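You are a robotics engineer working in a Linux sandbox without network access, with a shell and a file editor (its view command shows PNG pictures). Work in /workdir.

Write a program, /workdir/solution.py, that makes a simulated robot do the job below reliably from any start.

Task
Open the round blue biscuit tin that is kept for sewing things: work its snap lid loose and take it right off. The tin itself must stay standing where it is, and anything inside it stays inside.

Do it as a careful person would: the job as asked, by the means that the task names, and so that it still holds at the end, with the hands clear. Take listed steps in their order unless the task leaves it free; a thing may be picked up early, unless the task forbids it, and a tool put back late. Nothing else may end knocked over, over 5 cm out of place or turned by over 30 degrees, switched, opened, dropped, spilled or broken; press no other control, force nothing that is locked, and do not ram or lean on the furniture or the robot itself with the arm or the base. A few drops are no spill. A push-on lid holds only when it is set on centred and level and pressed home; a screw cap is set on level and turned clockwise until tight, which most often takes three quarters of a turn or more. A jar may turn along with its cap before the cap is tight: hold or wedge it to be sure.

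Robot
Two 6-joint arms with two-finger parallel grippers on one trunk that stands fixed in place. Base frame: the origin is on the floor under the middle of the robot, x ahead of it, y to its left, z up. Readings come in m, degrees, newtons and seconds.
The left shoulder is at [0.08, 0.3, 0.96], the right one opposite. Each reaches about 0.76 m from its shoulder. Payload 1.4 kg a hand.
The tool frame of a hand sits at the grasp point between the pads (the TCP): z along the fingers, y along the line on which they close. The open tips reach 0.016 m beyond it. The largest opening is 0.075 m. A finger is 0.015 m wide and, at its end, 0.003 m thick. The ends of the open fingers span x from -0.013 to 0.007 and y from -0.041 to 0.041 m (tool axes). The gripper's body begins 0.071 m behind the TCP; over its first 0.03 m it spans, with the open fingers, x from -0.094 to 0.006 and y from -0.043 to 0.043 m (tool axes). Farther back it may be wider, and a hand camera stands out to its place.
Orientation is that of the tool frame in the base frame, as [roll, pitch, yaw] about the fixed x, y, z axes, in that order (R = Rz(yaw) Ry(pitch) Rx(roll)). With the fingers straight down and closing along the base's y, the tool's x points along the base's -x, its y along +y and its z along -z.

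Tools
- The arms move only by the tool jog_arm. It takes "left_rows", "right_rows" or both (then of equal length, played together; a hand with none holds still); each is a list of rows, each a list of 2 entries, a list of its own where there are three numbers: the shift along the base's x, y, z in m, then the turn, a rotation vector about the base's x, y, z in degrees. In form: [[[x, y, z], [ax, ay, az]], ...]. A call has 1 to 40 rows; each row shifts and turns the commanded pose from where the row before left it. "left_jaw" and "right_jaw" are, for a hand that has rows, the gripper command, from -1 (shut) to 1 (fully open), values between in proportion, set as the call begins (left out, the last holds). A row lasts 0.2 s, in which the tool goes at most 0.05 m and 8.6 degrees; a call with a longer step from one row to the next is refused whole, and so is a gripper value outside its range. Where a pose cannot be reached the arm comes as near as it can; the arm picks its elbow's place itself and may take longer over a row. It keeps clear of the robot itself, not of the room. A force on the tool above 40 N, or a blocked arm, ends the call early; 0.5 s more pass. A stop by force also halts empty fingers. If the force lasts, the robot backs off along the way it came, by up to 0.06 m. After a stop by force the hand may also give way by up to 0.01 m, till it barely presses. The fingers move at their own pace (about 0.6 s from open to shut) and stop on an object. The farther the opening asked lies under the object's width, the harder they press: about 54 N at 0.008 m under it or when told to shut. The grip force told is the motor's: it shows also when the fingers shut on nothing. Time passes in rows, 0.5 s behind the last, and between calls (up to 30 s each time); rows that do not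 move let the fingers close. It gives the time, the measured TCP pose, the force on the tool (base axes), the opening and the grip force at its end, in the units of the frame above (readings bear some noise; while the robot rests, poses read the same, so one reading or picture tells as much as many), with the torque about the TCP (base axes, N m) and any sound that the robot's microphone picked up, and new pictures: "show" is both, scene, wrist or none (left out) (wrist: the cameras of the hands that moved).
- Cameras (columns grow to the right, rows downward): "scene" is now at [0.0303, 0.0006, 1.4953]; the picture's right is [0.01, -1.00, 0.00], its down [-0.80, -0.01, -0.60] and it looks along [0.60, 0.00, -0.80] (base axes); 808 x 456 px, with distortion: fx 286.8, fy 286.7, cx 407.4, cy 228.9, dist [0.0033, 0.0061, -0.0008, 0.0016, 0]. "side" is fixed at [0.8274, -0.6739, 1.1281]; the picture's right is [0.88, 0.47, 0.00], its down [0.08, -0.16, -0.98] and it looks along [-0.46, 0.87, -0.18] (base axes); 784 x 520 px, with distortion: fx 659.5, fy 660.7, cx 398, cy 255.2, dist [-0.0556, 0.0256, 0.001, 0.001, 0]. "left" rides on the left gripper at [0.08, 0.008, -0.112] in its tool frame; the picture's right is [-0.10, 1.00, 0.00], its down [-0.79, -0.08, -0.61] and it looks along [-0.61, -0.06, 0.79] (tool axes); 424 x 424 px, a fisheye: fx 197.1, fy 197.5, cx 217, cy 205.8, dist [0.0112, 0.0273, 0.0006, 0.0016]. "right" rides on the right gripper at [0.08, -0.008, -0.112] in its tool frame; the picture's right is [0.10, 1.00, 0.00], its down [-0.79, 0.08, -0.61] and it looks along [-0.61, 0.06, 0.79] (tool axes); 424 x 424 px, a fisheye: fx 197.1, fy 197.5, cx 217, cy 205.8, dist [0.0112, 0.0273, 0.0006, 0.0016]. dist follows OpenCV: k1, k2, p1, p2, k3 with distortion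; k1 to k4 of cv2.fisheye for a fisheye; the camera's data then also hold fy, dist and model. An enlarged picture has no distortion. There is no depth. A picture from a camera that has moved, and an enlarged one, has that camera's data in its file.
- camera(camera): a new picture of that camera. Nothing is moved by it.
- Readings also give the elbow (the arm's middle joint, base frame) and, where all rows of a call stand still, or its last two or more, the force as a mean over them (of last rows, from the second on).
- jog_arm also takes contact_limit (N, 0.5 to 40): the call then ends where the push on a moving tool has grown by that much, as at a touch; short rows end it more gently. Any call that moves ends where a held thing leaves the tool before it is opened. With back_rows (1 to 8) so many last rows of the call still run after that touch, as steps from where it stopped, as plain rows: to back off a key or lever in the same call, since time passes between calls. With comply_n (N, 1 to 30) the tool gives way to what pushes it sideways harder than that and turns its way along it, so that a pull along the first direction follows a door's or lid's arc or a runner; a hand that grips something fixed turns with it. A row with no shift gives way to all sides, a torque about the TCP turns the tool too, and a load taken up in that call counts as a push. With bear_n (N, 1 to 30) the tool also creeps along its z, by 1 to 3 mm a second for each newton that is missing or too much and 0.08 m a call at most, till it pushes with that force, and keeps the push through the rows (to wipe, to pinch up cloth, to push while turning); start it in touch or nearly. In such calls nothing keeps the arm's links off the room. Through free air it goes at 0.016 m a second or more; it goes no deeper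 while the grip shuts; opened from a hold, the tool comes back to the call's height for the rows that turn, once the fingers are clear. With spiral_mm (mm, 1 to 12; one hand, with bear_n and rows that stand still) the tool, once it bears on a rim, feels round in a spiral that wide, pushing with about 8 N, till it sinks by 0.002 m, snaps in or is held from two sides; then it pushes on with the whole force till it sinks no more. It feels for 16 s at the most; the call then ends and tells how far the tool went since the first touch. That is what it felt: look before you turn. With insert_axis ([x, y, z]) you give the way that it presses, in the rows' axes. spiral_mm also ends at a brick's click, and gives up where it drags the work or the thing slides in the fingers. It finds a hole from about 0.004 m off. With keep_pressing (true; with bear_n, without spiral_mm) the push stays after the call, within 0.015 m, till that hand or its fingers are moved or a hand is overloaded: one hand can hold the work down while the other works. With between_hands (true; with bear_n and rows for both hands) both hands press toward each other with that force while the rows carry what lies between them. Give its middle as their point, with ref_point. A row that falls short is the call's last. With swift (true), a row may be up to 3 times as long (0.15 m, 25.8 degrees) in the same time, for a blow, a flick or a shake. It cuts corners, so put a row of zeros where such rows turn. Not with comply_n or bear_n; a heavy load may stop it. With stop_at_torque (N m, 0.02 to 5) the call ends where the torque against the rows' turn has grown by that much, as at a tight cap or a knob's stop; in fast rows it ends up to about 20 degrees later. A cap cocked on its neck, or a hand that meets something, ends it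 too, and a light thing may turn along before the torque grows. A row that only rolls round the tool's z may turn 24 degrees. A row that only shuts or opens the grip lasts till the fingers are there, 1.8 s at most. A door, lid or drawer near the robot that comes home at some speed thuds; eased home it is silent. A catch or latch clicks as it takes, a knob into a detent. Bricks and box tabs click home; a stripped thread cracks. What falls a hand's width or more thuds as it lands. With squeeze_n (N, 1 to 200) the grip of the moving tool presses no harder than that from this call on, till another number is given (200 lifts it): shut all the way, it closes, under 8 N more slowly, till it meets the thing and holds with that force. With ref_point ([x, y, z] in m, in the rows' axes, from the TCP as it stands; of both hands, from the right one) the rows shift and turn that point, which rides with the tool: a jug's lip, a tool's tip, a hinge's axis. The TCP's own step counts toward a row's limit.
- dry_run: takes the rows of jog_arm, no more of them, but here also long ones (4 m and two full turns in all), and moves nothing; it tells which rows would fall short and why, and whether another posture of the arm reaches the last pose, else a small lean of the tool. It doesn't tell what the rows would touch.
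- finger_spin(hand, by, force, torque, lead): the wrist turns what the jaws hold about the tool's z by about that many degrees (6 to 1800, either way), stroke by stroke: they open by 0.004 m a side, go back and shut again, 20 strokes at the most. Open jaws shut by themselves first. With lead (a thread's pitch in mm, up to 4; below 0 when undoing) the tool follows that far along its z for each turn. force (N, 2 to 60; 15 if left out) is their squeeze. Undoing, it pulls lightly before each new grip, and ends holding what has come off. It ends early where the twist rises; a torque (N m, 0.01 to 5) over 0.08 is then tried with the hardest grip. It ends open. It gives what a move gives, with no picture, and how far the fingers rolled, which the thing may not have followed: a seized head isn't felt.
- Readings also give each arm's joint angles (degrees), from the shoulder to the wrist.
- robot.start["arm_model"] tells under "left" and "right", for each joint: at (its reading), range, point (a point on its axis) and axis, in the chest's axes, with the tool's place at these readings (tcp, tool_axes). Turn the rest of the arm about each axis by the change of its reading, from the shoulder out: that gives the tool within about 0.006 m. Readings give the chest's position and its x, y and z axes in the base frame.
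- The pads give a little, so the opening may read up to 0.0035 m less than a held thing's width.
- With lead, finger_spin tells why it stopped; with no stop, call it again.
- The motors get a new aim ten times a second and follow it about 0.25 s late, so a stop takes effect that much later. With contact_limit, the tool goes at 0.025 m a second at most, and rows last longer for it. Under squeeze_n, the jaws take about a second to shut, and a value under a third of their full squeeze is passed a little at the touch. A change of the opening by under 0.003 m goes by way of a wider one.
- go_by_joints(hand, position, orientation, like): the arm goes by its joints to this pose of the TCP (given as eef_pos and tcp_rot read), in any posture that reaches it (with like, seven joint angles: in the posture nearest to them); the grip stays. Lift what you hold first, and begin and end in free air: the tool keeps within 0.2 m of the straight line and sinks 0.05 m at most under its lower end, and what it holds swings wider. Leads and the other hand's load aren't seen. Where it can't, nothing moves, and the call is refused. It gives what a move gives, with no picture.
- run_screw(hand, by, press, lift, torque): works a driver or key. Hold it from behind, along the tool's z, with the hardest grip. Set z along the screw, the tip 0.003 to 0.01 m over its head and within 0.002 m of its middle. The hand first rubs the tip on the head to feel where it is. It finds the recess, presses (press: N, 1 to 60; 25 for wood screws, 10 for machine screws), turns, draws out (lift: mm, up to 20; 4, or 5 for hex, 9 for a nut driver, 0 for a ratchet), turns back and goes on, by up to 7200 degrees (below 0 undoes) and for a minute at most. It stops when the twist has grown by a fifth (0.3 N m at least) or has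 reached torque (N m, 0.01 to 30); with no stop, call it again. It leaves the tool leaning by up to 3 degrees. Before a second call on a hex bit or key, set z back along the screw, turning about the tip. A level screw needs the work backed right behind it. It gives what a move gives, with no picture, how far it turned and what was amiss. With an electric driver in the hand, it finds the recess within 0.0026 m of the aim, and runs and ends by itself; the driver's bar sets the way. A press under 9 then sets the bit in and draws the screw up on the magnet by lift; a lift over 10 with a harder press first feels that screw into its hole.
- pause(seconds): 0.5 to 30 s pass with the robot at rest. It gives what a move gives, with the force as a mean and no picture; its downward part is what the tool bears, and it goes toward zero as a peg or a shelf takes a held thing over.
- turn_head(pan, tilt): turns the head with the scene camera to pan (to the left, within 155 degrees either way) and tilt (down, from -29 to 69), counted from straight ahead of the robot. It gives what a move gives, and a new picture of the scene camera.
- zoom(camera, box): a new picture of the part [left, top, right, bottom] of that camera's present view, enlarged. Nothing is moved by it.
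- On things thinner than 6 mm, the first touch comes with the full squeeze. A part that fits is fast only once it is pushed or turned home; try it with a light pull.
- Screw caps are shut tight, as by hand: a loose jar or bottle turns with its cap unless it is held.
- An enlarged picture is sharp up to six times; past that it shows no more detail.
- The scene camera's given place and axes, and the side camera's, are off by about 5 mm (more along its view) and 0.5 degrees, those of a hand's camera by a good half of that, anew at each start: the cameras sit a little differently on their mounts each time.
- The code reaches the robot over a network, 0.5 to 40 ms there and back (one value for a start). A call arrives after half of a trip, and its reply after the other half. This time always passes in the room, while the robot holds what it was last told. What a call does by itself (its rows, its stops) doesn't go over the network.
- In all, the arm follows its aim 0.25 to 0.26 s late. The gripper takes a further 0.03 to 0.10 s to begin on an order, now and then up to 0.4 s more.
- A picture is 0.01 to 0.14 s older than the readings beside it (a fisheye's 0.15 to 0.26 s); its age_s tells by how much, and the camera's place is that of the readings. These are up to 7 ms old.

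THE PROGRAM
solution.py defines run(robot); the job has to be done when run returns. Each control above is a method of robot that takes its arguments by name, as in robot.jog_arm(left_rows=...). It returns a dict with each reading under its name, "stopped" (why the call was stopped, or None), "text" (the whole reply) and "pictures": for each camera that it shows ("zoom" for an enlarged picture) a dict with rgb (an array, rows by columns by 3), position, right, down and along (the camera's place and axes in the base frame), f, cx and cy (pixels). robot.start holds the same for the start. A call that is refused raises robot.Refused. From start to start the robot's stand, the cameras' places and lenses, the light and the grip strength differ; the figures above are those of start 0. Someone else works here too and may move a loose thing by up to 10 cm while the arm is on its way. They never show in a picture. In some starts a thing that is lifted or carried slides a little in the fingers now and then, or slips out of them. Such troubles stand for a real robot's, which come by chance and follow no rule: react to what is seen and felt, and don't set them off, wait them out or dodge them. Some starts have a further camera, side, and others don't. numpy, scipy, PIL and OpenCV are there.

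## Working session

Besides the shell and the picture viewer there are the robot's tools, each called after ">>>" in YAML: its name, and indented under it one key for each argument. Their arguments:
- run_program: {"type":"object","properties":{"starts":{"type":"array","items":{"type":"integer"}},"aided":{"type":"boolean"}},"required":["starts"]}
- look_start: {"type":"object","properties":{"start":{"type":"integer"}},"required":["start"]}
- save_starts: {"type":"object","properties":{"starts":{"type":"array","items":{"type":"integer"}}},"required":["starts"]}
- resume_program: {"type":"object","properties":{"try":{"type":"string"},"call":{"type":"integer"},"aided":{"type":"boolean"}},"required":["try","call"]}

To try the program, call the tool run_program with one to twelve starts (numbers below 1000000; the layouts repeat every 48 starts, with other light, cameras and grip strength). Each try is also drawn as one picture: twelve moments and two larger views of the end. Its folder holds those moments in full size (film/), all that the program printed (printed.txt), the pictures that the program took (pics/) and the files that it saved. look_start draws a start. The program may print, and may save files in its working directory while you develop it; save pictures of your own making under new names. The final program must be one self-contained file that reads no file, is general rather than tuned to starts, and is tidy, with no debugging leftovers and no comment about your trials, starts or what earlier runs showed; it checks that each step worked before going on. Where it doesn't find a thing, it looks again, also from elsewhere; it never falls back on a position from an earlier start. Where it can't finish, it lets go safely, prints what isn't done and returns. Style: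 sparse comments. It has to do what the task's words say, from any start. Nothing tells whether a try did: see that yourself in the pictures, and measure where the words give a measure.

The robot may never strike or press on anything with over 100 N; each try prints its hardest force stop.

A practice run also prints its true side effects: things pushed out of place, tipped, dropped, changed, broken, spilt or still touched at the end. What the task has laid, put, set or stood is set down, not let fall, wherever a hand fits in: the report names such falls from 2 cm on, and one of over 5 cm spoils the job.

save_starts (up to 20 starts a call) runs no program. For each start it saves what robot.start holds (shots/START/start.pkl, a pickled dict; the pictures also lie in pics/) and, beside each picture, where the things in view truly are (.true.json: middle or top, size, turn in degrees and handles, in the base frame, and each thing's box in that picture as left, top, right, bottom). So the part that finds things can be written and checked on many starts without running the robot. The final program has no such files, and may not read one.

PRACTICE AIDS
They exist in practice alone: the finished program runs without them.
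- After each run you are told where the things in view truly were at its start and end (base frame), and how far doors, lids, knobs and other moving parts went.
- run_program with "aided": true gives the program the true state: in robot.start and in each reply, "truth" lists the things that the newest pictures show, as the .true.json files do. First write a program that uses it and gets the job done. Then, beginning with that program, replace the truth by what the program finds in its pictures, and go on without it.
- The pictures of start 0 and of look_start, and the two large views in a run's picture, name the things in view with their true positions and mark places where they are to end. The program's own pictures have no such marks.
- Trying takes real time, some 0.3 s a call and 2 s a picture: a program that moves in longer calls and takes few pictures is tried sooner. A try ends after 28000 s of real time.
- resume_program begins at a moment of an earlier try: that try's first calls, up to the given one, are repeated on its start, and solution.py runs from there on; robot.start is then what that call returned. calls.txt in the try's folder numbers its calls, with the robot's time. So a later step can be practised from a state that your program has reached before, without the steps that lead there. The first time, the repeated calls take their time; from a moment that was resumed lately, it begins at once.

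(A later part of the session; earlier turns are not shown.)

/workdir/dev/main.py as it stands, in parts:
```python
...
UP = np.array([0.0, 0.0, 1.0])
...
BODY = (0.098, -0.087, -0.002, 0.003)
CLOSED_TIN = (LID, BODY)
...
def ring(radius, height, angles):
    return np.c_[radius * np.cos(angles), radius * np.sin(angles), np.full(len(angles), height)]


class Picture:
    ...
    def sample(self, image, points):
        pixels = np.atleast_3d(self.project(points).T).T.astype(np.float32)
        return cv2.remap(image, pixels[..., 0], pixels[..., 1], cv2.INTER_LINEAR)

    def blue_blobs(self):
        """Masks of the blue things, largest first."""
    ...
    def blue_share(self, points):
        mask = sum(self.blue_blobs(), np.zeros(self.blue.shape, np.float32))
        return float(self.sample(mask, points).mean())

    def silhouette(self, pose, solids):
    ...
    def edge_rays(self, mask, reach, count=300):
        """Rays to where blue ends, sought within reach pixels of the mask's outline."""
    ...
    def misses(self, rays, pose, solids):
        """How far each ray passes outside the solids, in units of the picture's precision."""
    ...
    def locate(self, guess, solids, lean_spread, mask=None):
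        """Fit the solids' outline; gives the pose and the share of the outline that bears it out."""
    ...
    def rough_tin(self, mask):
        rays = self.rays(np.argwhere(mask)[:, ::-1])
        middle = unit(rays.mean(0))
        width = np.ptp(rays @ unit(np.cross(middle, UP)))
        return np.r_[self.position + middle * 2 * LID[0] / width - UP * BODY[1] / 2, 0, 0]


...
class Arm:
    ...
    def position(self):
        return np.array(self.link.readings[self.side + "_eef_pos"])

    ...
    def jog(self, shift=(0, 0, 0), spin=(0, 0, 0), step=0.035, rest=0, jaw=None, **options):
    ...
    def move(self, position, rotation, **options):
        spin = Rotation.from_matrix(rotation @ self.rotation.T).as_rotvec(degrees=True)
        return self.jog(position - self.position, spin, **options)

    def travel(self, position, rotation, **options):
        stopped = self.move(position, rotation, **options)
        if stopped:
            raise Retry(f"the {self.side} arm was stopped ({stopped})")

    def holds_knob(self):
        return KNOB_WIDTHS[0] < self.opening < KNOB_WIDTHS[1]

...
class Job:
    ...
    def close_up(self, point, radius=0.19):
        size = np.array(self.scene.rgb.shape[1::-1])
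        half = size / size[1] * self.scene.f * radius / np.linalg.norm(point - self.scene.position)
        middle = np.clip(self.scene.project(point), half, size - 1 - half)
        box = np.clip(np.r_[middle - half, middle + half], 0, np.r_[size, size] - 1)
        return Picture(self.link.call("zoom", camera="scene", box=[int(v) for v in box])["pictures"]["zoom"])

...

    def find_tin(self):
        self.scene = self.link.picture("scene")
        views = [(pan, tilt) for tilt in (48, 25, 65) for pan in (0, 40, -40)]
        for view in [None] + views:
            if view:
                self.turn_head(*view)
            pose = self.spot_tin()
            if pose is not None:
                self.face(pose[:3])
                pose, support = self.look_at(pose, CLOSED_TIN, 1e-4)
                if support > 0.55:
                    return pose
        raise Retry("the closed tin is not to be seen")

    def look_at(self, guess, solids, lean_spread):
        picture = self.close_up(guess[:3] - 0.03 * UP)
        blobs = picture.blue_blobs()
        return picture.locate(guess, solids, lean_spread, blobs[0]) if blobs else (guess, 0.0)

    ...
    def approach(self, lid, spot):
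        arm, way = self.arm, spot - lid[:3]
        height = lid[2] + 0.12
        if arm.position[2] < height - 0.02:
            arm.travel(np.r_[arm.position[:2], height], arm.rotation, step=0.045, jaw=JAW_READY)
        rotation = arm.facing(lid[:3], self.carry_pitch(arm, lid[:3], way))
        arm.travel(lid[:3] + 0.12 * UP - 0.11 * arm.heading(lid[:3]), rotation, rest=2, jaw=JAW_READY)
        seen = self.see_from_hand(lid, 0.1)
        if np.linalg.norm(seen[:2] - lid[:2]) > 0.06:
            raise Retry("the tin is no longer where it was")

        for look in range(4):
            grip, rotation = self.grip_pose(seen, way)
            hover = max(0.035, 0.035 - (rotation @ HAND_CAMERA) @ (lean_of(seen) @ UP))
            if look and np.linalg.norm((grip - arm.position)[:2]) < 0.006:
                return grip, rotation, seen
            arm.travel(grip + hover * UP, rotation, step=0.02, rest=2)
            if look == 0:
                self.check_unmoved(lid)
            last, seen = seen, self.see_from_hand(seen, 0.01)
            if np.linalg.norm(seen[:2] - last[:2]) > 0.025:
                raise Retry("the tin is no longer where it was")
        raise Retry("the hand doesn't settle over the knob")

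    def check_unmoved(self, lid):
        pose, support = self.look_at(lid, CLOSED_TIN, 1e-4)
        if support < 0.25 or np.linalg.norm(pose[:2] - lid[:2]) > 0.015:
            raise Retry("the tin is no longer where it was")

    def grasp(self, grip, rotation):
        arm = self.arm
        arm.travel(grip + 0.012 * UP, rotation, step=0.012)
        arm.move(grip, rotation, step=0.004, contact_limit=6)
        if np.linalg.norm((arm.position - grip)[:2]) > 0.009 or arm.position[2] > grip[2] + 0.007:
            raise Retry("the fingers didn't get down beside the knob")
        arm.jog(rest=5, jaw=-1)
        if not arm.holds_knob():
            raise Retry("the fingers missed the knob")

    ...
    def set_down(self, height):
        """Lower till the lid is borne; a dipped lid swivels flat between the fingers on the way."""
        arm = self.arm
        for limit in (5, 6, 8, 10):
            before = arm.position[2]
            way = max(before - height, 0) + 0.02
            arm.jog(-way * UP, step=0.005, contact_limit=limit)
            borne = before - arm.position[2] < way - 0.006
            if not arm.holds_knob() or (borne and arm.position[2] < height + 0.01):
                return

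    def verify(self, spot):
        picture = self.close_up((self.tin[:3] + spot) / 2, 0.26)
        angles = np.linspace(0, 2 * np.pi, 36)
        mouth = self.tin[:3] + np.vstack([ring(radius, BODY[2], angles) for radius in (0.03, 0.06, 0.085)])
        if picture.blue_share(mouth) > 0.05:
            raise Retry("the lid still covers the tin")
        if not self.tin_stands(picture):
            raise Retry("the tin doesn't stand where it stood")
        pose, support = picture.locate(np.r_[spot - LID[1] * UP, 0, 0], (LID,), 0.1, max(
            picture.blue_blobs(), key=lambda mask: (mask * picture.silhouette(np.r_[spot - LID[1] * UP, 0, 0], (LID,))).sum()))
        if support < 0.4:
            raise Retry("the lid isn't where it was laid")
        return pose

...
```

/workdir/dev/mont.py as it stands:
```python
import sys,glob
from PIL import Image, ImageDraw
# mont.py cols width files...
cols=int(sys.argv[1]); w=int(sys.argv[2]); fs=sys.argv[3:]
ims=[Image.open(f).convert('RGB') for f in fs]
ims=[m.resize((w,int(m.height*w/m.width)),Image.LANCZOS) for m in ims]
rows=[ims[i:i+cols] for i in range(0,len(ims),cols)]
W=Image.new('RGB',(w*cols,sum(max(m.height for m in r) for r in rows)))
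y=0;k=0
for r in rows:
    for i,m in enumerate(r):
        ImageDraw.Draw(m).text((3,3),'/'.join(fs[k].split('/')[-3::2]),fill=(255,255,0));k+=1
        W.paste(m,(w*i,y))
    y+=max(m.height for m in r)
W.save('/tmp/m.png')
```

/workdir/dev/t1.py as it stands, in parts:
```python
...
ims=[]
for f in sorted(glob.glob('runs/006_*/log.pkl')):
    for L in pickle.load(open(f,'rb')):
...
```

View /tmp/m.png

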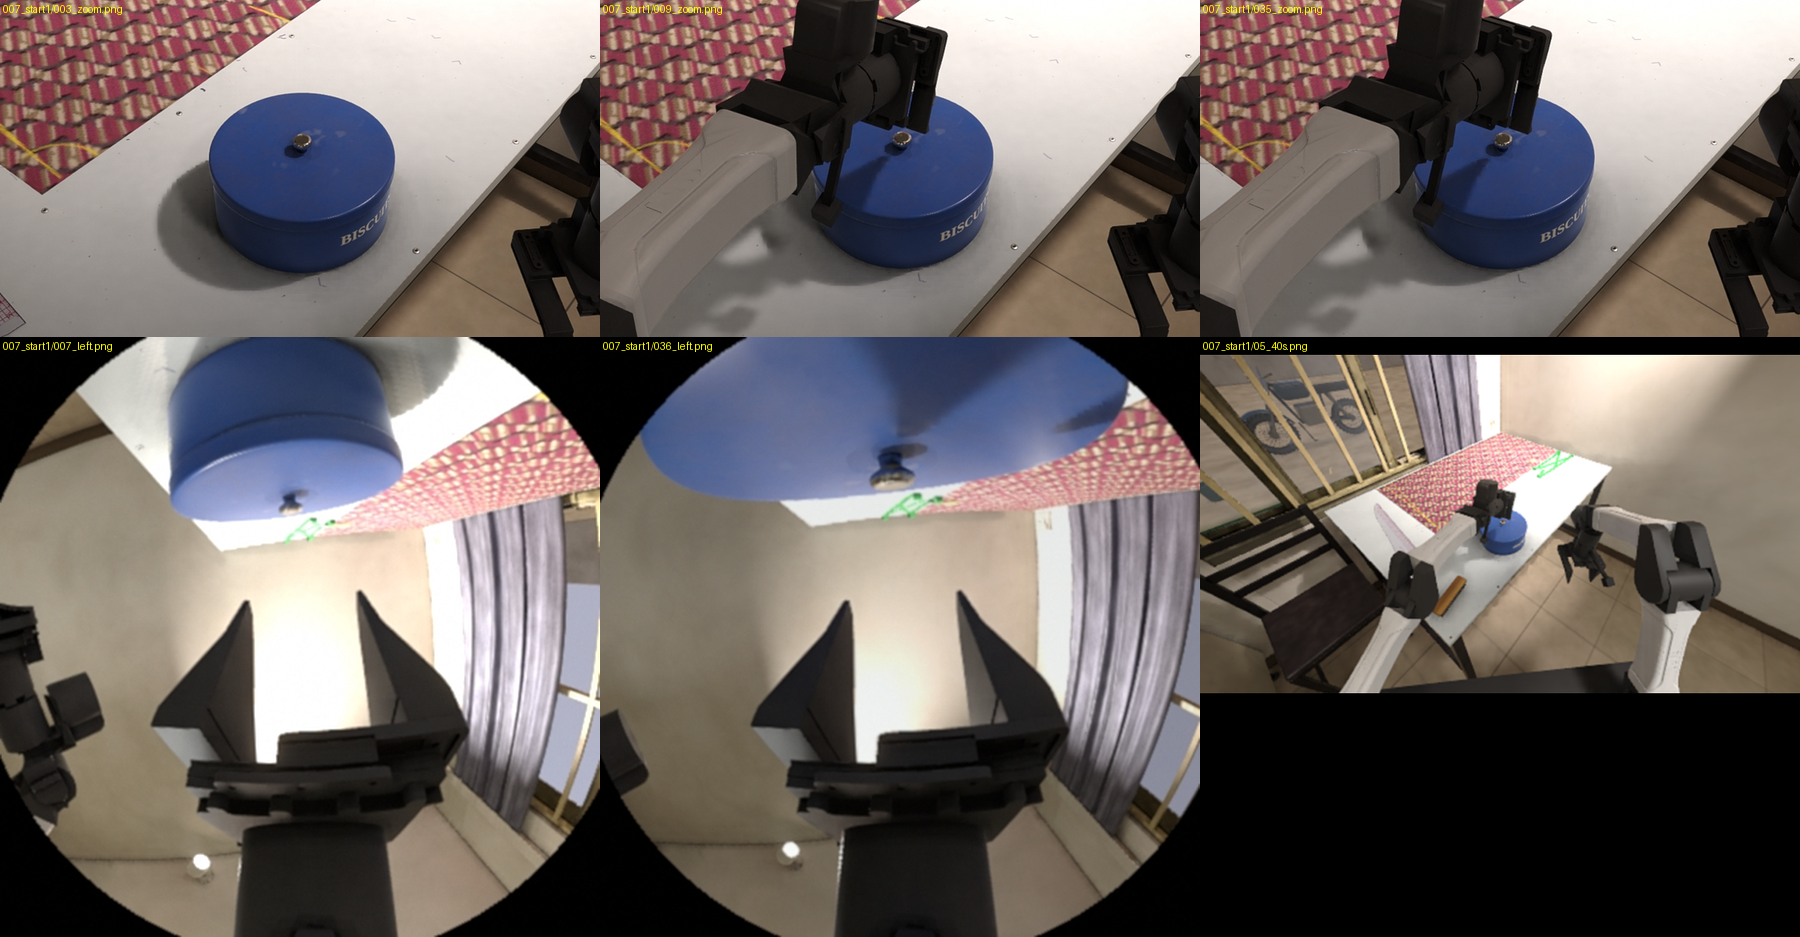

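```bash
cd /workdir && cat > dev/t5.py <<'E'
import sys,pickle,numpy as np
sys.path.insert(0,'dev')
from main import *
np.set_printoptions(precision=4,suppress=True,linewidth=200)
L=pickle.load(open(sys.argv[1]+'/log.pkl','rb'))
pose=None
for e in L:
    if e['cam']!='zoom': continue
    P=Picture(e['P'])
    if 'find_tin' in e['tags']:
        b=P.blue_blobs(); pose,s=P.locate(P.rough_tin(b[0]),CLOSED_TIN,1e-4,b[0]); print('ref',pose[:3],s)
    elif 'check_unmoved' in e['tags']:
        out=[]
        for d in [(0,0),(0.005,0),(-.005,0),(0,.005),(0,-.005),(.015,0),(-.015,0),(0,.015),(0,-.015)]:
            q=pose.copy(); q[:2]+=d
            r=P.edge_rays(P.silhouette(q,CLOSED_TIN),10)
            out.append((np.abs(P.misses(r,q,CLOSED_TIN))<3).sum()/300)
        print(np.round(out,2), P.locate(pose,CLOSED_TIN,1e-4))
E
python3 dev/t5.py runs/007_start1
```

```text
ref [ 0.6774 -0.0719  0.8824] 0.8833333333333333
[0.55 0.28 0.27 0.22 0.26 0.1  0.06 0.06 0.06] (array([ 0.6772, -0.0719,  0.8828, -0.    , -0.    ]), 0.57)
ref [ 0.6778 -0.0721  0.8823] 0.88
[0.54 0.26 0.29 0.23 0.25 0.1  0.08 0.06 0.07] (array([ 0.6769, -0.0718,  0.8832,  0.    ,  0.    ]), 0.57)
ref [ 0.6777 -0.0721  0.8823] 0.88
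[0.56 0.27 0.29 0.22 0.27 0.1  0.06 0.05 0.07] (array([ 0.6773, -0.072 ,  0.8827, -0.    , -0.    ]), 0.5766666666666667)
ref [ 0.6777 -0.0721  0.8823] 0.8766666666666667
[0.55 0.27 0.29 0.23 0.26 0.09 0.06 0.06 0.07] (array([ 0.6769, -0.0719,  0.8831,  0.    ,  0.    ]), 0.5733333333333334)
ref [ 0.6777 -0.0721  0.8823] 0.8833333333333333
[0.54 0.28 0.28 0.23 0.25 0.1  0.08 0.06 0.07] (array([ 0.6768, -0.0718,  0.8832,  0.    ,  0.    ]), 0.5633333333333334)
ref [ 0.6778 -0.0721  0.8823] 0.88
[0.54 0.26 0.29 0.21 0.25 0.1  0.07 0.06 0.06] (array([ 0.6769, -0.0718,  0.8832,  0.    ,  0.    ]), 0.5666666666666667)
```

```bash
cd /workdir && python3 - <<'E'
s=open('dev/main.py').read()
s=s.replace('''        pose, support = self.look_at(lid, CLOSED_TIN, 1e-4)
        if support < 0.25 or np.linalg.norm(pose[:2] - lid[:2]) > 0.015:''','''        pose, support = self.close_up(lid[:3] - 0.03 * UP).locate(lid, CLOSED_TIN, 1e-4)
        if support < 0.25 or np.linalg.norm(pose[:2] - lid[:2]) > 0.015:''')
s=s.replace('''        arm.travel(grip + 0.012 * UP, rotation, step=0.012)
        arm.move(grip, rotation, step=0.004, contact_limit=6)
        if np.linalg''','''        arm.travel(grip + 0.014 * UP, rotation, step=0.012)
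        arm.travel(grip + 0.004 * UP, rotation, step=0.005)
        arm.sink(grip[2] - 0.003)
        if np.linalg''')
s=s.replace('''    def holds_knob(self):''','''    def sink(self, lowest):
        """Go on down in small steps till the tool stops following; tells whether it met something."""
        heights = [self.position[2]]
        while heights[-1] > lowest:
            stopped = self.jog(-0.003 * UP)
            heights.append(self.position[2])
            if stopped or (len(heights) > 3 and heights[-4] - heights[-1] < 0.003):
                return True
        return False

    def holds_knob(self):''')
a=s.index('        for limit in (5, 6, 8, 10):'); b=s.index('    def verify')
s=s[:a]+'''        arm.jog(-max(arm.position[2] - height, 0.015) * UP, step=0.008)
        arm.sink(height - 0.04)

'''+s[b:]
open('dev/main.py','w').write(s)
E
cat dev/main.py dev/hook.py > solution.py
```

```text
(no output)
```

>>> run_program:
  starts: [1]
  aided: true

```text
start 1: the program ran to its end; ended at 137 s after 111 calls; force stops 2, the hardest at 40 N; side effects: none; picture: runs/008_start1/film.png
truly, at the start (base frame, m): biscuit tin middle [0.679, -0.071, 0.842], turned -45.0 degrees; clothes brush middle [0.414, 0.138, 0.816], turned -33.0 degrees; curved ruler middle [0.743, 0.426, 0.801], turned -52.0 degrees; lid middle [0.679, -0.071, 0.888], turned -45.0 degrees
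truly, at the end (base frame, m): biscuit tin middle [0.674, -0.069, 0.842], turned -45.0 degrees; clothes brush middle [0.414, 0.138, 0.816], turned -33.0 degrees; pattern weight middle [0.635, -0.058, 0.823], turned -45.0 degrees; lid middle [0.681, -0.074, 0.897], turned -45.0 degrees; curved ruler middle [0.743, 0.426, 0.801], turned -52.0 degrees
97], 6)
  113.0 see_from_ l [0.   0.   0.02] -> [0.6594, -0.0746, 1.0249] [-173.3, 71.7, 154.8] F [-8.5, 5.2, -2.2] o 0.0558 
Looking again: the hand camera doesn't make out the lid.
  114.3 withdraw  l [0. 0. 0.] -> [0.6594, -0.0746, 1.0249] [-173.3, 71.7, 154.8] F [-8.4, 5.0, -1.6] o 0.0558 
  115.4 withdraw  l [-0.0509  0.0318 -0.    ] -> [0.6118, -0.0468, 1.0199] [-173.6, 71.1, 154.6] F [7.5, -4.0, 2.0] o 0.0558 
  118.8 withdraw  l [-0.2127  0.3444  0.0008] -> [0.4096, 0.2913, 1.0188] [-178.5, 4.7, 179.1] F [-4.7, -1.0, -2.1] o 0.0558 
     fit f=287 2 [ 0.6658 -0.069   0.8938] [ 0. -0.] sup 0.91 ('true', [0.681, -0.074, 0.897], 6)
     fit f=1080 2 [ 0.6591 -0.0695  0.9007] [ 0. -0.] sup 0.70 ('true', [0.681, -0.074, 0.897], 6)
     plan left [0.6191 0.1605 0.8137] 65.0
  124.2 approach  l [ 0.1558 -0.3031  0.0022] -> [0.5564, -0.0116, 1.0261] [-179.4, 62.8, 149.3] F [-0.9, 1.1, 1.2] o 0.0558 
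     fit f=197 2 [ 0.6606 -0.0846  0.9206] [-3.8  0.2] sup 0.62 ('true', [0.681, -0.074, 0.897], 6)
  127.2 approach  l [ 0.102  -0.0642 -0.0298] -> [0.6592, -0.0779, 0.9929] [-172.3, 69.7, 155.9] F [-10.0, 5.1, -2.3] o 0.0558 
     fit f=1069 2 [ 0.6594 -0.0696  0.9002] [ 0. -0.] sup 0.47 ('true', [0.681, -0.074, 0.897], 6)
     fit f=197 2 [ 0.6714 -0.0852  0.9165] [-3.2  1.1] sup 0.22 ('true', [0.681, -0.074, 0.897], 6)
  129.1 see_from_ l [0.   0.   0.02] -> [0.6594, -0.078, 1.0166] [-172.2, 70.0, 156.0] F [-9.5, 6.1, -2.3] o 0.0558 
     fit f=197 2 [ 0.6758 -0.0897  0.9207] [-2.9  1.3] sup 0.34 ('true', [0.681, -0.074, 0.897], 6)
  130.7 see_from_ l [0.   0.   0.02] -> [0.6554, -0.0749, 1.0033] [-173.6, 66.0, 154.7] F [-24.7, 16.3, -9.3] o 0.0558 
Looking again: the hand camera doesn't make out the lid.
  131.4 withdraw  l [0. 0. 0.] -> [0.6526, -0.0738, 0.9786] [-174.4, 62.9, 154.0] F [3.1, -1.3, -0.6] o 0.0558 stopped in row 2 (left hand): the force on the tool passed its limit at 40 N (the readings are from after the 
  132.4 withdraw  l [-0.0036  0.0022  0.0421] -> [0.6464, -0.0701, 0.9596] [-175.1, 59.4, 153.3] F [7.1, -4.3, -0.2] o 0.0558 stopped in row 3 (left hand): the force on the tool passed its limit at 40 N (the readings are from after the 
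  133.7 withdraw  l [-0.0507  0.032   0.0611] -> [0.5943, -0.0378, 1.0182] [-175.2, 58.3, 153.2] F [11.6, -7.6, 3.3] o 0.0558 
  136.6 withdraw  l [-0.1952  0.3354  0.0025] -> [0.4184, 0.2803, 1.0313] [-178.5, 7.8, 178.6] F [4.9, -1.1, 1.3] o 0.0558 
Not done: the lid has not been taken off and laid down.
```

```bash
cd /workdir && cut -c1-190 runs/008_start1/printed.txt | head -48; ls runs/008_start1/pics | grep png | head -24
```

```text
     fit f=287 2 [ 0.6847 -0.0728  0.8773] [ 0. -0.] sup 0.94 ('true', [0.679, -0.071, 0.888], 0)
     fit f=1115 2 [ 0.6774 -0.0719  0.8824] [ 0. -0.] sup 0.88 ('true', [0.679, -0.071, 0.888], 0)
     plan left [0.6424 0.1581 0.7954] 69.0
    3.5 approach  l [0.     0.     0.1173] -> [0.4002, 0.2977, 1.0043] [-179.7, 1.1, 179.5] F [-9.3, 0.5, -4.7] o 0.0559 
    7.2 approach  l [ 0.1829 -0.3129 -0.0019] -> [0.5806, -0.0156, 1.0028] [-179.3, 68.3, 149.9] F [0.2, -0.5, 1.3] o 0.0559 
     fit f=197 2 [ 0.6712 -0.0873  0.9126] [-5.  -1.6] sup 0.72 ('true', [0.679, -0.071, 0.888], 0)
    9.8 approach  l [ 0.0854 -0.0618 -0.0188] -> [0.6689, -0.0771, 0.9887] [-171.0, 72.6, 156.8] F [-13.7, 9.0, -1.6] o 0.0559 
     fit f=1105 2 [ 0.6767 -0.0717  0.8831] [ 0. -0.] sup 0.56 ('true', [0.679, -0.071, 0.888], 0)
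     fit f=197 2 [ 0.6724 -0.0846  0.9074] [-5.2 -1.6] sup 0.40 ('true', [0.679, -0.071, 0.888], 0)
     grip [ 0.6677 -0.0755  0.9197]
   11.9 grasp     l [-0.0012  0.0016 -0.055 ] -> [0.6664, -0.076, 0.9306] [-168.2, 70.9, 160.2] F [3.4, -1.3, 1.6] o 0.0559 
   13.0 grasp     l [ 0.0013  0.0005 -0.0069] -> [0.6685, -0.0758, 0.9296] [-167.0, 71.9, 161.6] F [4.0, -2.5, 1.0] o 0.0559 
   13.9 grasp     l [ 0.     0.    -0.003] -> [0.6679, -0.0752, 0.9255] [-167.2, 71.6, 161.4] F [-0.6, -0.5, 1.1] o 0.0559 
   14.9 grasp     l [ 0.     0.    -0.003] -> [0.6683, -0.0758, 0.9253] [-167.0, 71.9, 161.6] F [-8.1, 4.5, 1.6] o 0.0559 
   15.8 grasp     l [ 0.     0.    -0.003] -> [0.6678, -0.0767, 0.9215] [-167.0, 71.9, 161.5] F [-2.6, 1.4, 2.3] o 0.0559 
   16.7 grasp     l [ 0.     0.    -0.003] -> [0.6681, -0.077, 0.9212] [-166.8, 72.2, 161.7] F [-2.2, 1.5, 2.0] o 0.0559 
   17.6 grasp     l [ 0.     0.    -0.003] -> [0.6692, -0.0766, 0.9213] [-166.6, 72.4, 161.9] F [0.1, 0.2, 2.2] o 0.0559 
   18.6 grasp     l [ 0.     0.    -0.003] -> [0.6702, -0.0776, 0.9212] [-165.7, 73.5, 162.8] F [2.8, -0.7, 3.0] o 0.0559 
   20.3 grasp     l [0. 0. 0.] -> [0.6713, -0.0759, 0.9211] [-166.4, 73.6, 162.5] F [2.5, -1.5, 1.9] o 0.0201 
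   21.3 loosen    l [0.    0.    0.005] -> [0.6712, -0.0762, 0.9214] [-166.4, 73.6, 162.5] F [1.7, -0.6, 1.8] o 0.0201 
   22.2 loosen    l [0.    0.    0.005] -> [0.6713, -0.0758, 0.9219] [-166.4, 73.6, 162.5] F [-1.5, 1.3, 0.1] o 0.0201 
   23.1 loosen    l [0.    0.    0.005] -> [0.6701, -0.0748, 0.9215] [-167.2, 72.7, 161.8] F [-5.9, 3.9, -1.4] o 0.0201 heard: pop 
   24.6 lift      l [0.   0.   0.02] -> [0.6681, -0.0741, 0.9273] [-168.3, 71.0, 160.7] F [0.1, 0.9, -3.1] o 0.0201 
   26.2 lift      l [ 0.0032 -0.0018  0.0388] -> [0.668, -0.0742, 0.9473] [-168.3, 70.5, 160.6] F [-1.4, 0.6, -3.8] o 0.0201 
   27.3 lift      l [ 0.0033 -0.0017  0.0188] -> [0.6715, -0.076, 0.9628] [-166.2, 73.1, 162.6] F [11.0, -7.4, -2.7] o 0.0201 
   29.3 set_down  l [ 0.      0.     -0.0417] -> [0.6717, -0.0767, 0.9385] [-164.7, 74.8, 164.1] F [8.9, -5.0, -1.6] o 0.0201 
   30.2 set_down  l [ 0.     0.    -0.003] -> [0.6719, -0.077, 0.9381] [-164.5, 75.1, 164.3] F [3.2, -1.7, -0.1] o 0.0201 
   31.1 set_down  l [ 0.     0.    -0.003] -> [0.6725, -0.0769, 0.9382] [-164.3, 75.2, 164.5] F [3.5, -2.2, 0.6] o 0.0201 
   32.1 set_down  l [ 0.     0.    -0.003] -> [0.6726, -0.0773, 0.9384] [-164.1, 75.4, 164.7] F [4.2, -2.8, 0.5] o 0.0201 
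Looking again: the lid didn't come clear of the tin.
   33.6 withdraw  l [0. 0. 0.] -> [0.6741, -0.0782, 0.9417] [-162.8, 76.3, 166.0] F [3.5, -2.9, 1.5] o 0.0563 
   35.3 withdraw  l [-0.0052  0.0032  0.0607] -> [0.6706, -0.0751, 0.9892] [-163.1, 76.1, 165.7] F [8.1, -5.4, -2.6] o 0.0563 
   36.5 withdraw  l [-0.0511  0.0314  0.0132] -> [0.618, -0.0448, 1.0105] [-163.0, 76.2, 165.8] F [7.8, -3.2, 0.3] o 0.0563 
   40.0 withdraw  l [-0.2189  0.3424 -0.0081] -> [0.4006, 0.2962, 1.0105] [-179.1, 2.4, 179.4] F [-4.0, -0.8, -2.8] o 0.0563 
     fit f=287 2 [ 0.6652 -0.0689  0.8943] [ 0. -0.] sup 0.92 ('true', [0.681, -0.074, 0.897], 6)
     fit f=1079 2 [ 0.659  -0.0695  0.9007] [ 0. -0.] sup 0.71 ('true', [0.681, -0.074, 0.897], 6)
     plan left [0.619  0.1605 0.8137] 65.0
   45.4 approach  l [ 0.1647 -0.308   0.0103] -> [0.5638, -0.0075, 1.0255] [-179.3, 64.3, 149.6] F [-0.2, 1.1, 0.7] o 0.0563 
     fit f=197 2 [ 0.6675 -0.0869  0.9131] [-4.2 -1.6] sup 0.59 ('true', [0.681, -0.074, 0.897], 6)
   48.2 approach  l [ 0.0979 -0.0693 -0.0422] -> [0.6629, -0.0739, 0.9865] [-174.4, 71.3, 153.7] F [-7.8, 4.9, -1.1] o 0.0563 
     fit f=1062 2 [ 0.6593 -0.0695  0.9002] [ 0. -0.] sup 0.45 ('true', [0.681, -0.074, 0.897], 6)
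     fit f=197 2 [ 0.6696 -0.0883  0.919 ] [-4.1 -1.2] sup 0.20 ('true', [0.681, -0.074, 0.897], 6)
   50.1 see_from_ l [0.   0.   0.02] -> [0.6625, -0.0747, 1.0088] [-174.4, 71.5, 153.7] F [-8.6, 4.9, -1.4] o 0.0563 
     fit f=197 2 [ 0.6605 -0.0856  0.9165] [-3.8 -1.1] sup 0.18 ('true', [0.681, -0.074, 0.897], 6)
   51.7 see_from_ l [0.   0.   0.02] -> [0.6623, -0.075, 1.0228] [-174.6, 70.7, 153.4] F [-9.4, 7.0, -2.3] o 0.0563 
Looking again: the hand camera doesn't make out the lid.
   53.0 withdraw  l [0. 0. 0.] -> [0.6628, -0.0756, 1.0269] [-174.4, 71.2, 153.5] F [-8.8, 6.0, -2.7] o 0.0563 
   54.1 withdraw  l [-0.0509  0.0317 -0.    ] -> [0.6109, -0.0442, 1.0103] [-174.8, 69.2, 153.2] F [10.0, -6.8, 1.5] o 0.0563 
000_left.png
000_right.png
000_scene.png
000_side.png
001_scene.png
002_scene.png
003_zoom.png
007_left.png
009_zoom.png
010_left.png
022_zoom.png
030_zoom.png
041_scene.png
042_scene.png
043_zoom.png
045_left.png
048_zoom.png
049_left.png
051_left.png
057_scene.png
058_scene.png
059_zoom.png
061_left.png
064_zoom.png
```

```bash
cd /workdir && P=runs/008_start1/pics; python3 dev/mont.py 2 850 $P/022_zoom.png $P/030_zoom.png $P/043_zoom.png $P/049_left.png; tail -22 runs/008_start1/calls.txt | cut -c1-260; grep -n "stopped" runs/008_start1/printed.txt | cut -c100-600
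```

```text
90 109.7 s camera
91 111.3 s jog_arm
92 111.4 s camera
93 113.0 s jog_arm
94 114.3 s jog_arm
95 115.4 s jog_arm
96 118.8 s jog_arm
97 118.8 s camera
98 120.2 s turn_head
99 120.2 s zoom
100 124.2 s jog_arm
101 124.2 s camera
102 127.2 s jog_arm
103 127.2 s zoom
104 127.4 s camera
105 129.1 s jog_arm
106 129.1 s camera
107 130.7 s jog_arm
108 131.4 s jog_arm
109 132.4 s jog_arm
110 133.7 s jog_arm
111 136.6 s jog_arm
 -0.6] o 0.0558 stopped in row 2 (left hand): the force on the tool passed its limit at 40 N (the readings are from after the 
] F [7.1, -4.3, -0.2] o 0.0558 stopped in row 3 (left hand): the force on the tool passed its limit at 40 N (the readings are from after the 
```

View /tmp/m.png

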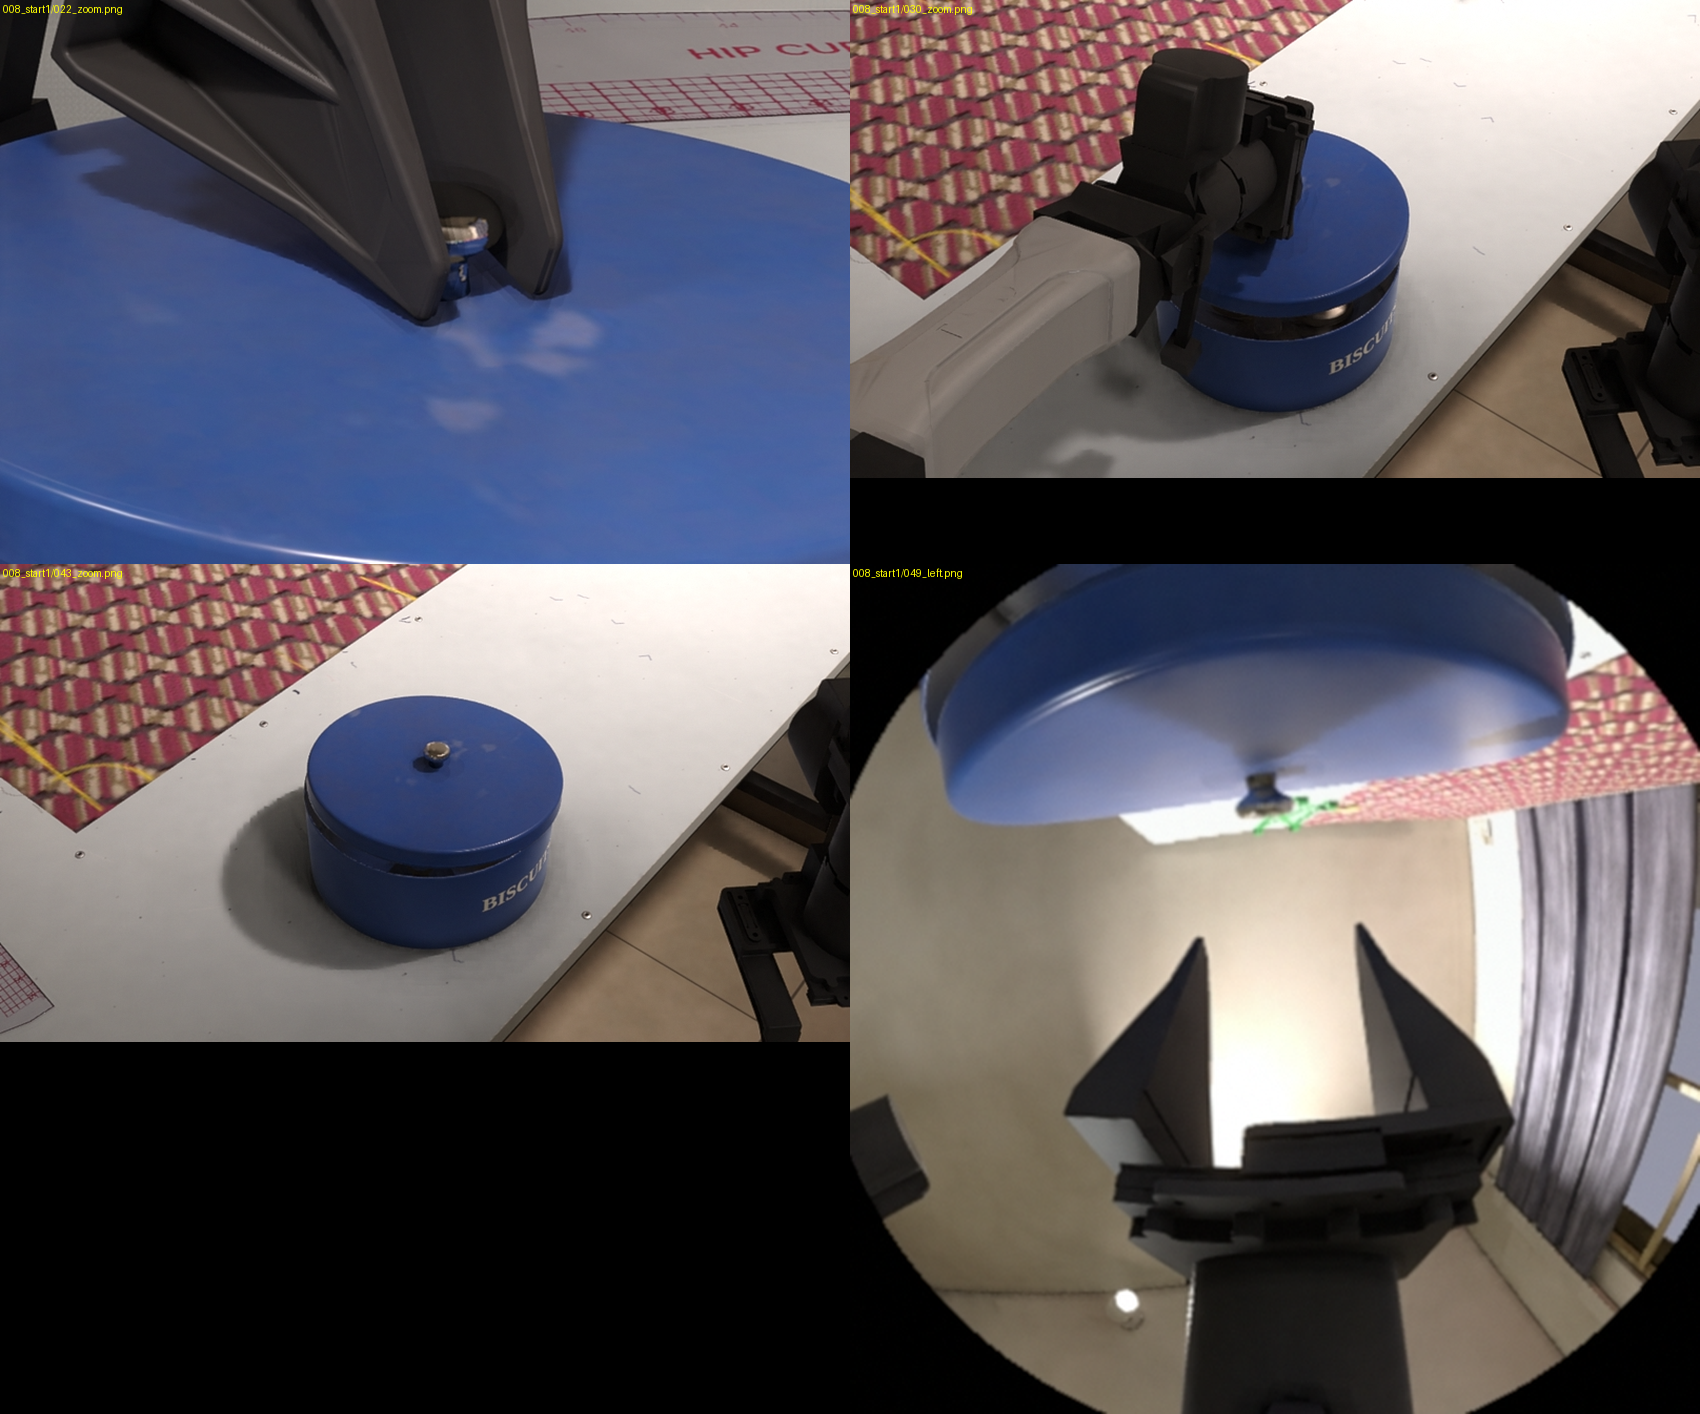

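```bash
cd /workdir && cat > dev/t6.py <<'E'
import sys,pickle,numpy as np
sys.path.insert(0,'dev')
from main import *
np.set_printoptions(precision=3,suppress=True,linewidth=200)
L=pickle.load(open('runs/008_start1/log.pkl','rb'))
tin=np.array([0.6774,-0.0719,0.8824,0,0])
for e in L:
    print(e['tags'][:2],e['cam'],e['r']['time_s'],e['r']['left_eef_pos'],e['r']['left_joint angles'])
    if 'lift' in e['tags']:
        P=Picture(e['P'])
        facing = np.arctan2(*(P.position - tin[:3])[1::-1])
        pts=tin[:3] + ring(BODY[0], BODY[1] + 0.018, facing + np.linspace(-1, 1, 40))
        print(P.sample(P.blue,pts)); print(P.sample(P.colour,pts)[0,::5]); print(P.blue_share(pts)); print(np.median(P.blue[P.blue_blobs()[0]]))
E
python3 dev/t6.py; python3 -c "
import pickle,numpy as np
s=pickle.load(open('shots/1/start.pkl','rb'));print(s['arm_model']['left'])"
```

```text
['find_tin', 'attempt'] scene 0.0 [0.3991, 0.2976, 0.8851] [0.3, 26.8, 0.0, 93.1, 59.7, 89.7, -0.3]
['turn_head', 'face'] scene 1.5 [0.3991, 0.2974, 0.8851] [0.3, 26.8, 0.0, 93.1, 59.7, 89.7, -0.3]
['close_up', 'look_at'] zoom 1.5 [0.3991, 0.2974, 0.8851] [0.3, 26.8, 0.0, 93.1, 59.7, 89.7, -0.3]
['see_from_hand', 'approach'] left 7.2 [0.5806, -0.0156, 1.0028] [31.3, 30.9, 0.0, 85.3, -4.4, 90.4, 0.4]
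['close_up', 'check_unmoved'] zoom 9.8 [0.6689, -0.0771, 0.9887] [31.3, 59.6, 0.0, 42.4, 5.2, 88.8, 2.4]
['see_from_hand', 'approach'] left 9.8 [0.6689, -0.0771, 0.9887] [31.3, 59.6, 0.0, 42.4, 5.2, 88.8, 2.4]
['_logged_grasp', 'attempt'] zoom 20.3 [0.6713, -0.0759, 0.9211] [31.3, 61.8, 0.0, 54.8, -10.6, 89.7, 3.9]
['close_up', 'lift'] zoom 27.3 [0.6715, -0.076, 0.9628] [31.2, 59.8, 0.0, 48.5, -1.9, 89.5, 4.0]
[[-0.196 -0.196 -0.207 -0.186  0.174  2.147  2.664  2.844  2.842  2.92   2.906  3.026  3.123  3.228  3.221  3.354  3.399  3.333  3.344  3.445  3.5    3.483  3.522  3.439  3.503  3.464  3.51   3.503
   3.491  3.401  3.401  3.251  3.253  3.168  3.066  2.966  3.037  3.015  2.912  2.82 ]]
[[25.404 23.354 23.091]
 [22.384 27.227 41.685]
 [20.622 28.195 48.449]
 [23.308 32.499 57.412]
 [26.677 35.847 63.185]
 [27.265 37.09  63.908]
 [32.163 41.861 69.12 ]
 [45.64  53.898 79.33 ]]
0.4000000059604645
5.0551047
['find_tin', 'attempt'] scene 40.0 [0.4006, 0.2962, 1.0105] [0.2, 24.1, 0.0, 68.0, 85.6, 89.1, -0.4]
['turn_head', 'face'] scene 41.4 [0.4007, 0.2963, 1.0104] [0.2, 24.1, 0.0, 67.9, 85.6, 89.1, -0.4]
['close_up', 'look_at'] zoom 41.4 [0.4007, 0.2963, 1.0104] [0.2, 24.1, 0.0, 67.9, 85.6, 89.1, -0.4]
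['see_from_hand', 'approach'] left 45.4 [0.5638, -0.0075, 1.0255] [31.4, 27.4, 0.0, 82.0, 6.3, 90.1, 0.4]
['close_up', 'check_unmoved'] zoom 48.2 [0.6629, -0.0739, 0.9865] [31.5, 57.9, 0.0, 44.8, 5.9, 89.4, 1.7]
['see_from_hand', 'approach'] left 48.2 [0.6629, -0.0739, 0.9865] [31.5, 57.9, 0.0, 44.8, 5.9, 89.4, 1.7]
['see_from_hand', 'approach'] left 50.1 [0.6625, -0.0747, 1.0088] [31.6, 58.4, 0.0, 39.0, 11.1, 89.4, 1.7]
['find_tin', 'attempt'] scene 57.5 [0.4137, 0.2792, 1.031] [2.5, 23.6, 0.0, 63.4, 85.6, 88.6, 1.5]
['turn_head', 'face'] scene 58.8 [0.4137, 0.2792, 1.0309] [2.5, 23.6, 0.0, 63.4, 85.6, 88.6, 1.5]
['close_up', 'look_at'] zoom 58.8 [0.4137, 0.2792, 1.0309] [2.5, 23.6, 0.0, 63.4, 85.6, 88.6, 1.5]
['see_from_hand', 'approach'] left 62.6 [0.5559, -0.0065, 1.0211] [31.8, 27.1, 0.0, 81.8, 9.1, 90.5, 0.5]
['close_up', 'check_unmoved'] zoom 65.5 [0.6652, -0.0788, 0.9826] [31.9, 59.6, 0.0, 42.8, 6.1, 89.8, 2.0]
['see_from_hand', 'approach'] left 65.5 [0.6652, -0.0788, 0.9826] [31.9, 59.6, 0.0, 42.8, 6.1, 89.8, 2.0]
['see_from_hand', 'approach'] left 67.4 [0.6649, -0.0781, 1.0038] [31.8, 59.7, 0.0, 37.7, 10.7, 89.5, 2.0]
['find_tin', 'attempt'] scene 74.8 [0.4108, 0.284, 1.0296] [1.8, 23.2, 0.0, 64.3, 85.7, 88.5, 0.6]
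['turn_head', 'face'] scene 76.2 [0.4109, 0.284, 1.0296] [1.8, 23.2, 0.0, 64.3, 85.7, 88.5, 0.6]
['close_up', 'look_at'] zoom 76.2 [0.4109, 0.284, 1.0296] [1.8, 23.2, 0.0, 64.3, 85.7, 88.5, 0.6]
['see_from_hand', 'approach'] left 80.0 [0.5549, -0.0065, 1.0226] [31.8, 26.6, 0.0, 82.4, 8.5, 90.4, 0.6]
['close_up', 'check_unmoved'] zoom 83.1 [0.6748, -0.0821, 0.9969] [31.5, 63.5, 0.0, 33.4, 9.9, 89.2, 3.1]
['see_from_hand', 'approach'] left 83.1 [0.6748, -0.0821, 0.9969] [31.5, 63.5, 0.0, 33.4, 9.9, 89.2, 3.1]
['find_tin', 'attempt'] scene 101.4 [0.415, 0.2848, 1.0248] [1.8, 24.5, 0.0, 63.5, 85.6, 88.7, 0.6]
['turn_head', 'face'] scene 102.7 [0.4147, 0.2844, 1.0241] [1.9, 24.6, 0.0, 63.6, 85.6, 88.7, 0.6]
['close_up', 'look_at'] zoom 102.7 [0.4147, 0.2844, 1.0241] [1.9, 24.6, 0.0, 63.6, 85.6, 88.7, 0.6]
['see_from_hand', 'approach'] left 106.5 [0.5546, -0.0067, 1.022] [31.9, 26.6, 0.0, 82.7, 8.2, 90.6, 0.6]
['close_up', 'check_unmoved'] zoom 109.4 [0.6592, -0.0756, 0.9841] [31.9, 56.6, 0.0, 48.0, 3.6, 89.7, 2.1]
['see_from_hand', 'approach'] left 109.4 [0.6592, -0.0756, 0.9841] [31.9, 56.6, 0.0, 48.0, 3.6, 89.7, 2.1]
['see_from_hand', 'approach'] left 111.3 [0.6596, -0.075, 1.0041] [31.8, 56.8, 0.0, 43.3, 8.0, 89.6, 2.1]
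['find_tin', 'attempt'] scene 118.8 [0.4096, 0.2913, 1.0188] [0.7, 24.4, 0.0, 65.2, 85.6, 88.5, -0.2]
['turn_head', 'face'] scene 120.2 [0.4096, 0.2913, 1.0185] [0.7, 24.5, 0.0, 65.2, 85.6, 88.5, -0.2]
['close_up', 'look_at'] zoom 120.2 [0.4096, 0.2913, 1.0185] [0.7, 24.5, 0.0, 65.2, 85.6, 88.5, -0.2]
['see_from_hand', 'approach'] left 124.2 [0.5564, -0.0116, 1.0261] [32.3, 27.3, 0.0, 80.9, 9.0, 90.9, 0.8]
['close_up', 'check_unmoved'] zoom 127.2 [0.6592, -0.0779, 0.9929] [32.0, 59.1, 0.0, 39.9, 11.1, 89.7, 2.7]
['see_from_hand', 'approach'] left 127.2 [0.6592, -0.0779, 0.9929] [32.0, 59.1, 0.0, 39.9, 11.1, 89.7, 2.7]
['see_from_hand', 'approach'] left 129.1 [0.6594, -0.078, 1.0166] [32.0, 60.7, 0.0, 31.5, 17.6, 89.7, 2.7]
{'at': [0.27, 26.76, 0.0, 93.11, 59.73, 89.69, -0.27], 'range': [[-148.0, 173.0], [-88.0, 118.0], [0.0, 0.0], [2.0, 175.0], [-88.0, 88.0], [2.0, 178.0], [-118.0, 118.0]], 'point': [[0.06, 0.3, -0.0409], [0.08, 0.2999, 0.0], [0.08, 0.2999, 0.0], [0.1989, 0.2993, 0.2357], [0.4412, 0.2982, 0.1657], [0.4812, 0.298, 0.092], [0.442, 0.298, 0.0564]], 'axis': [[0.0, 0.0, -1.0], [0.0047, 1.0, 0.0], [0.0, 0.0, 0.0], [0.0047, 1.0, 0.0], [0.0047, 1.0, 0.0], [1.0, -0.0047, 0.0071], [-0.007, 0.0054, 1.0]], 'slides': [False, False, False, False, False, False, False], 'tcp': [0.3989, 0.2977, -0.0749], 'tool_axes': [[-0.9999, 0.0094, -0.0071], [0.0094, 0.9999, -0.0054], [0.007, -0.0054, -1.0]]}
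```

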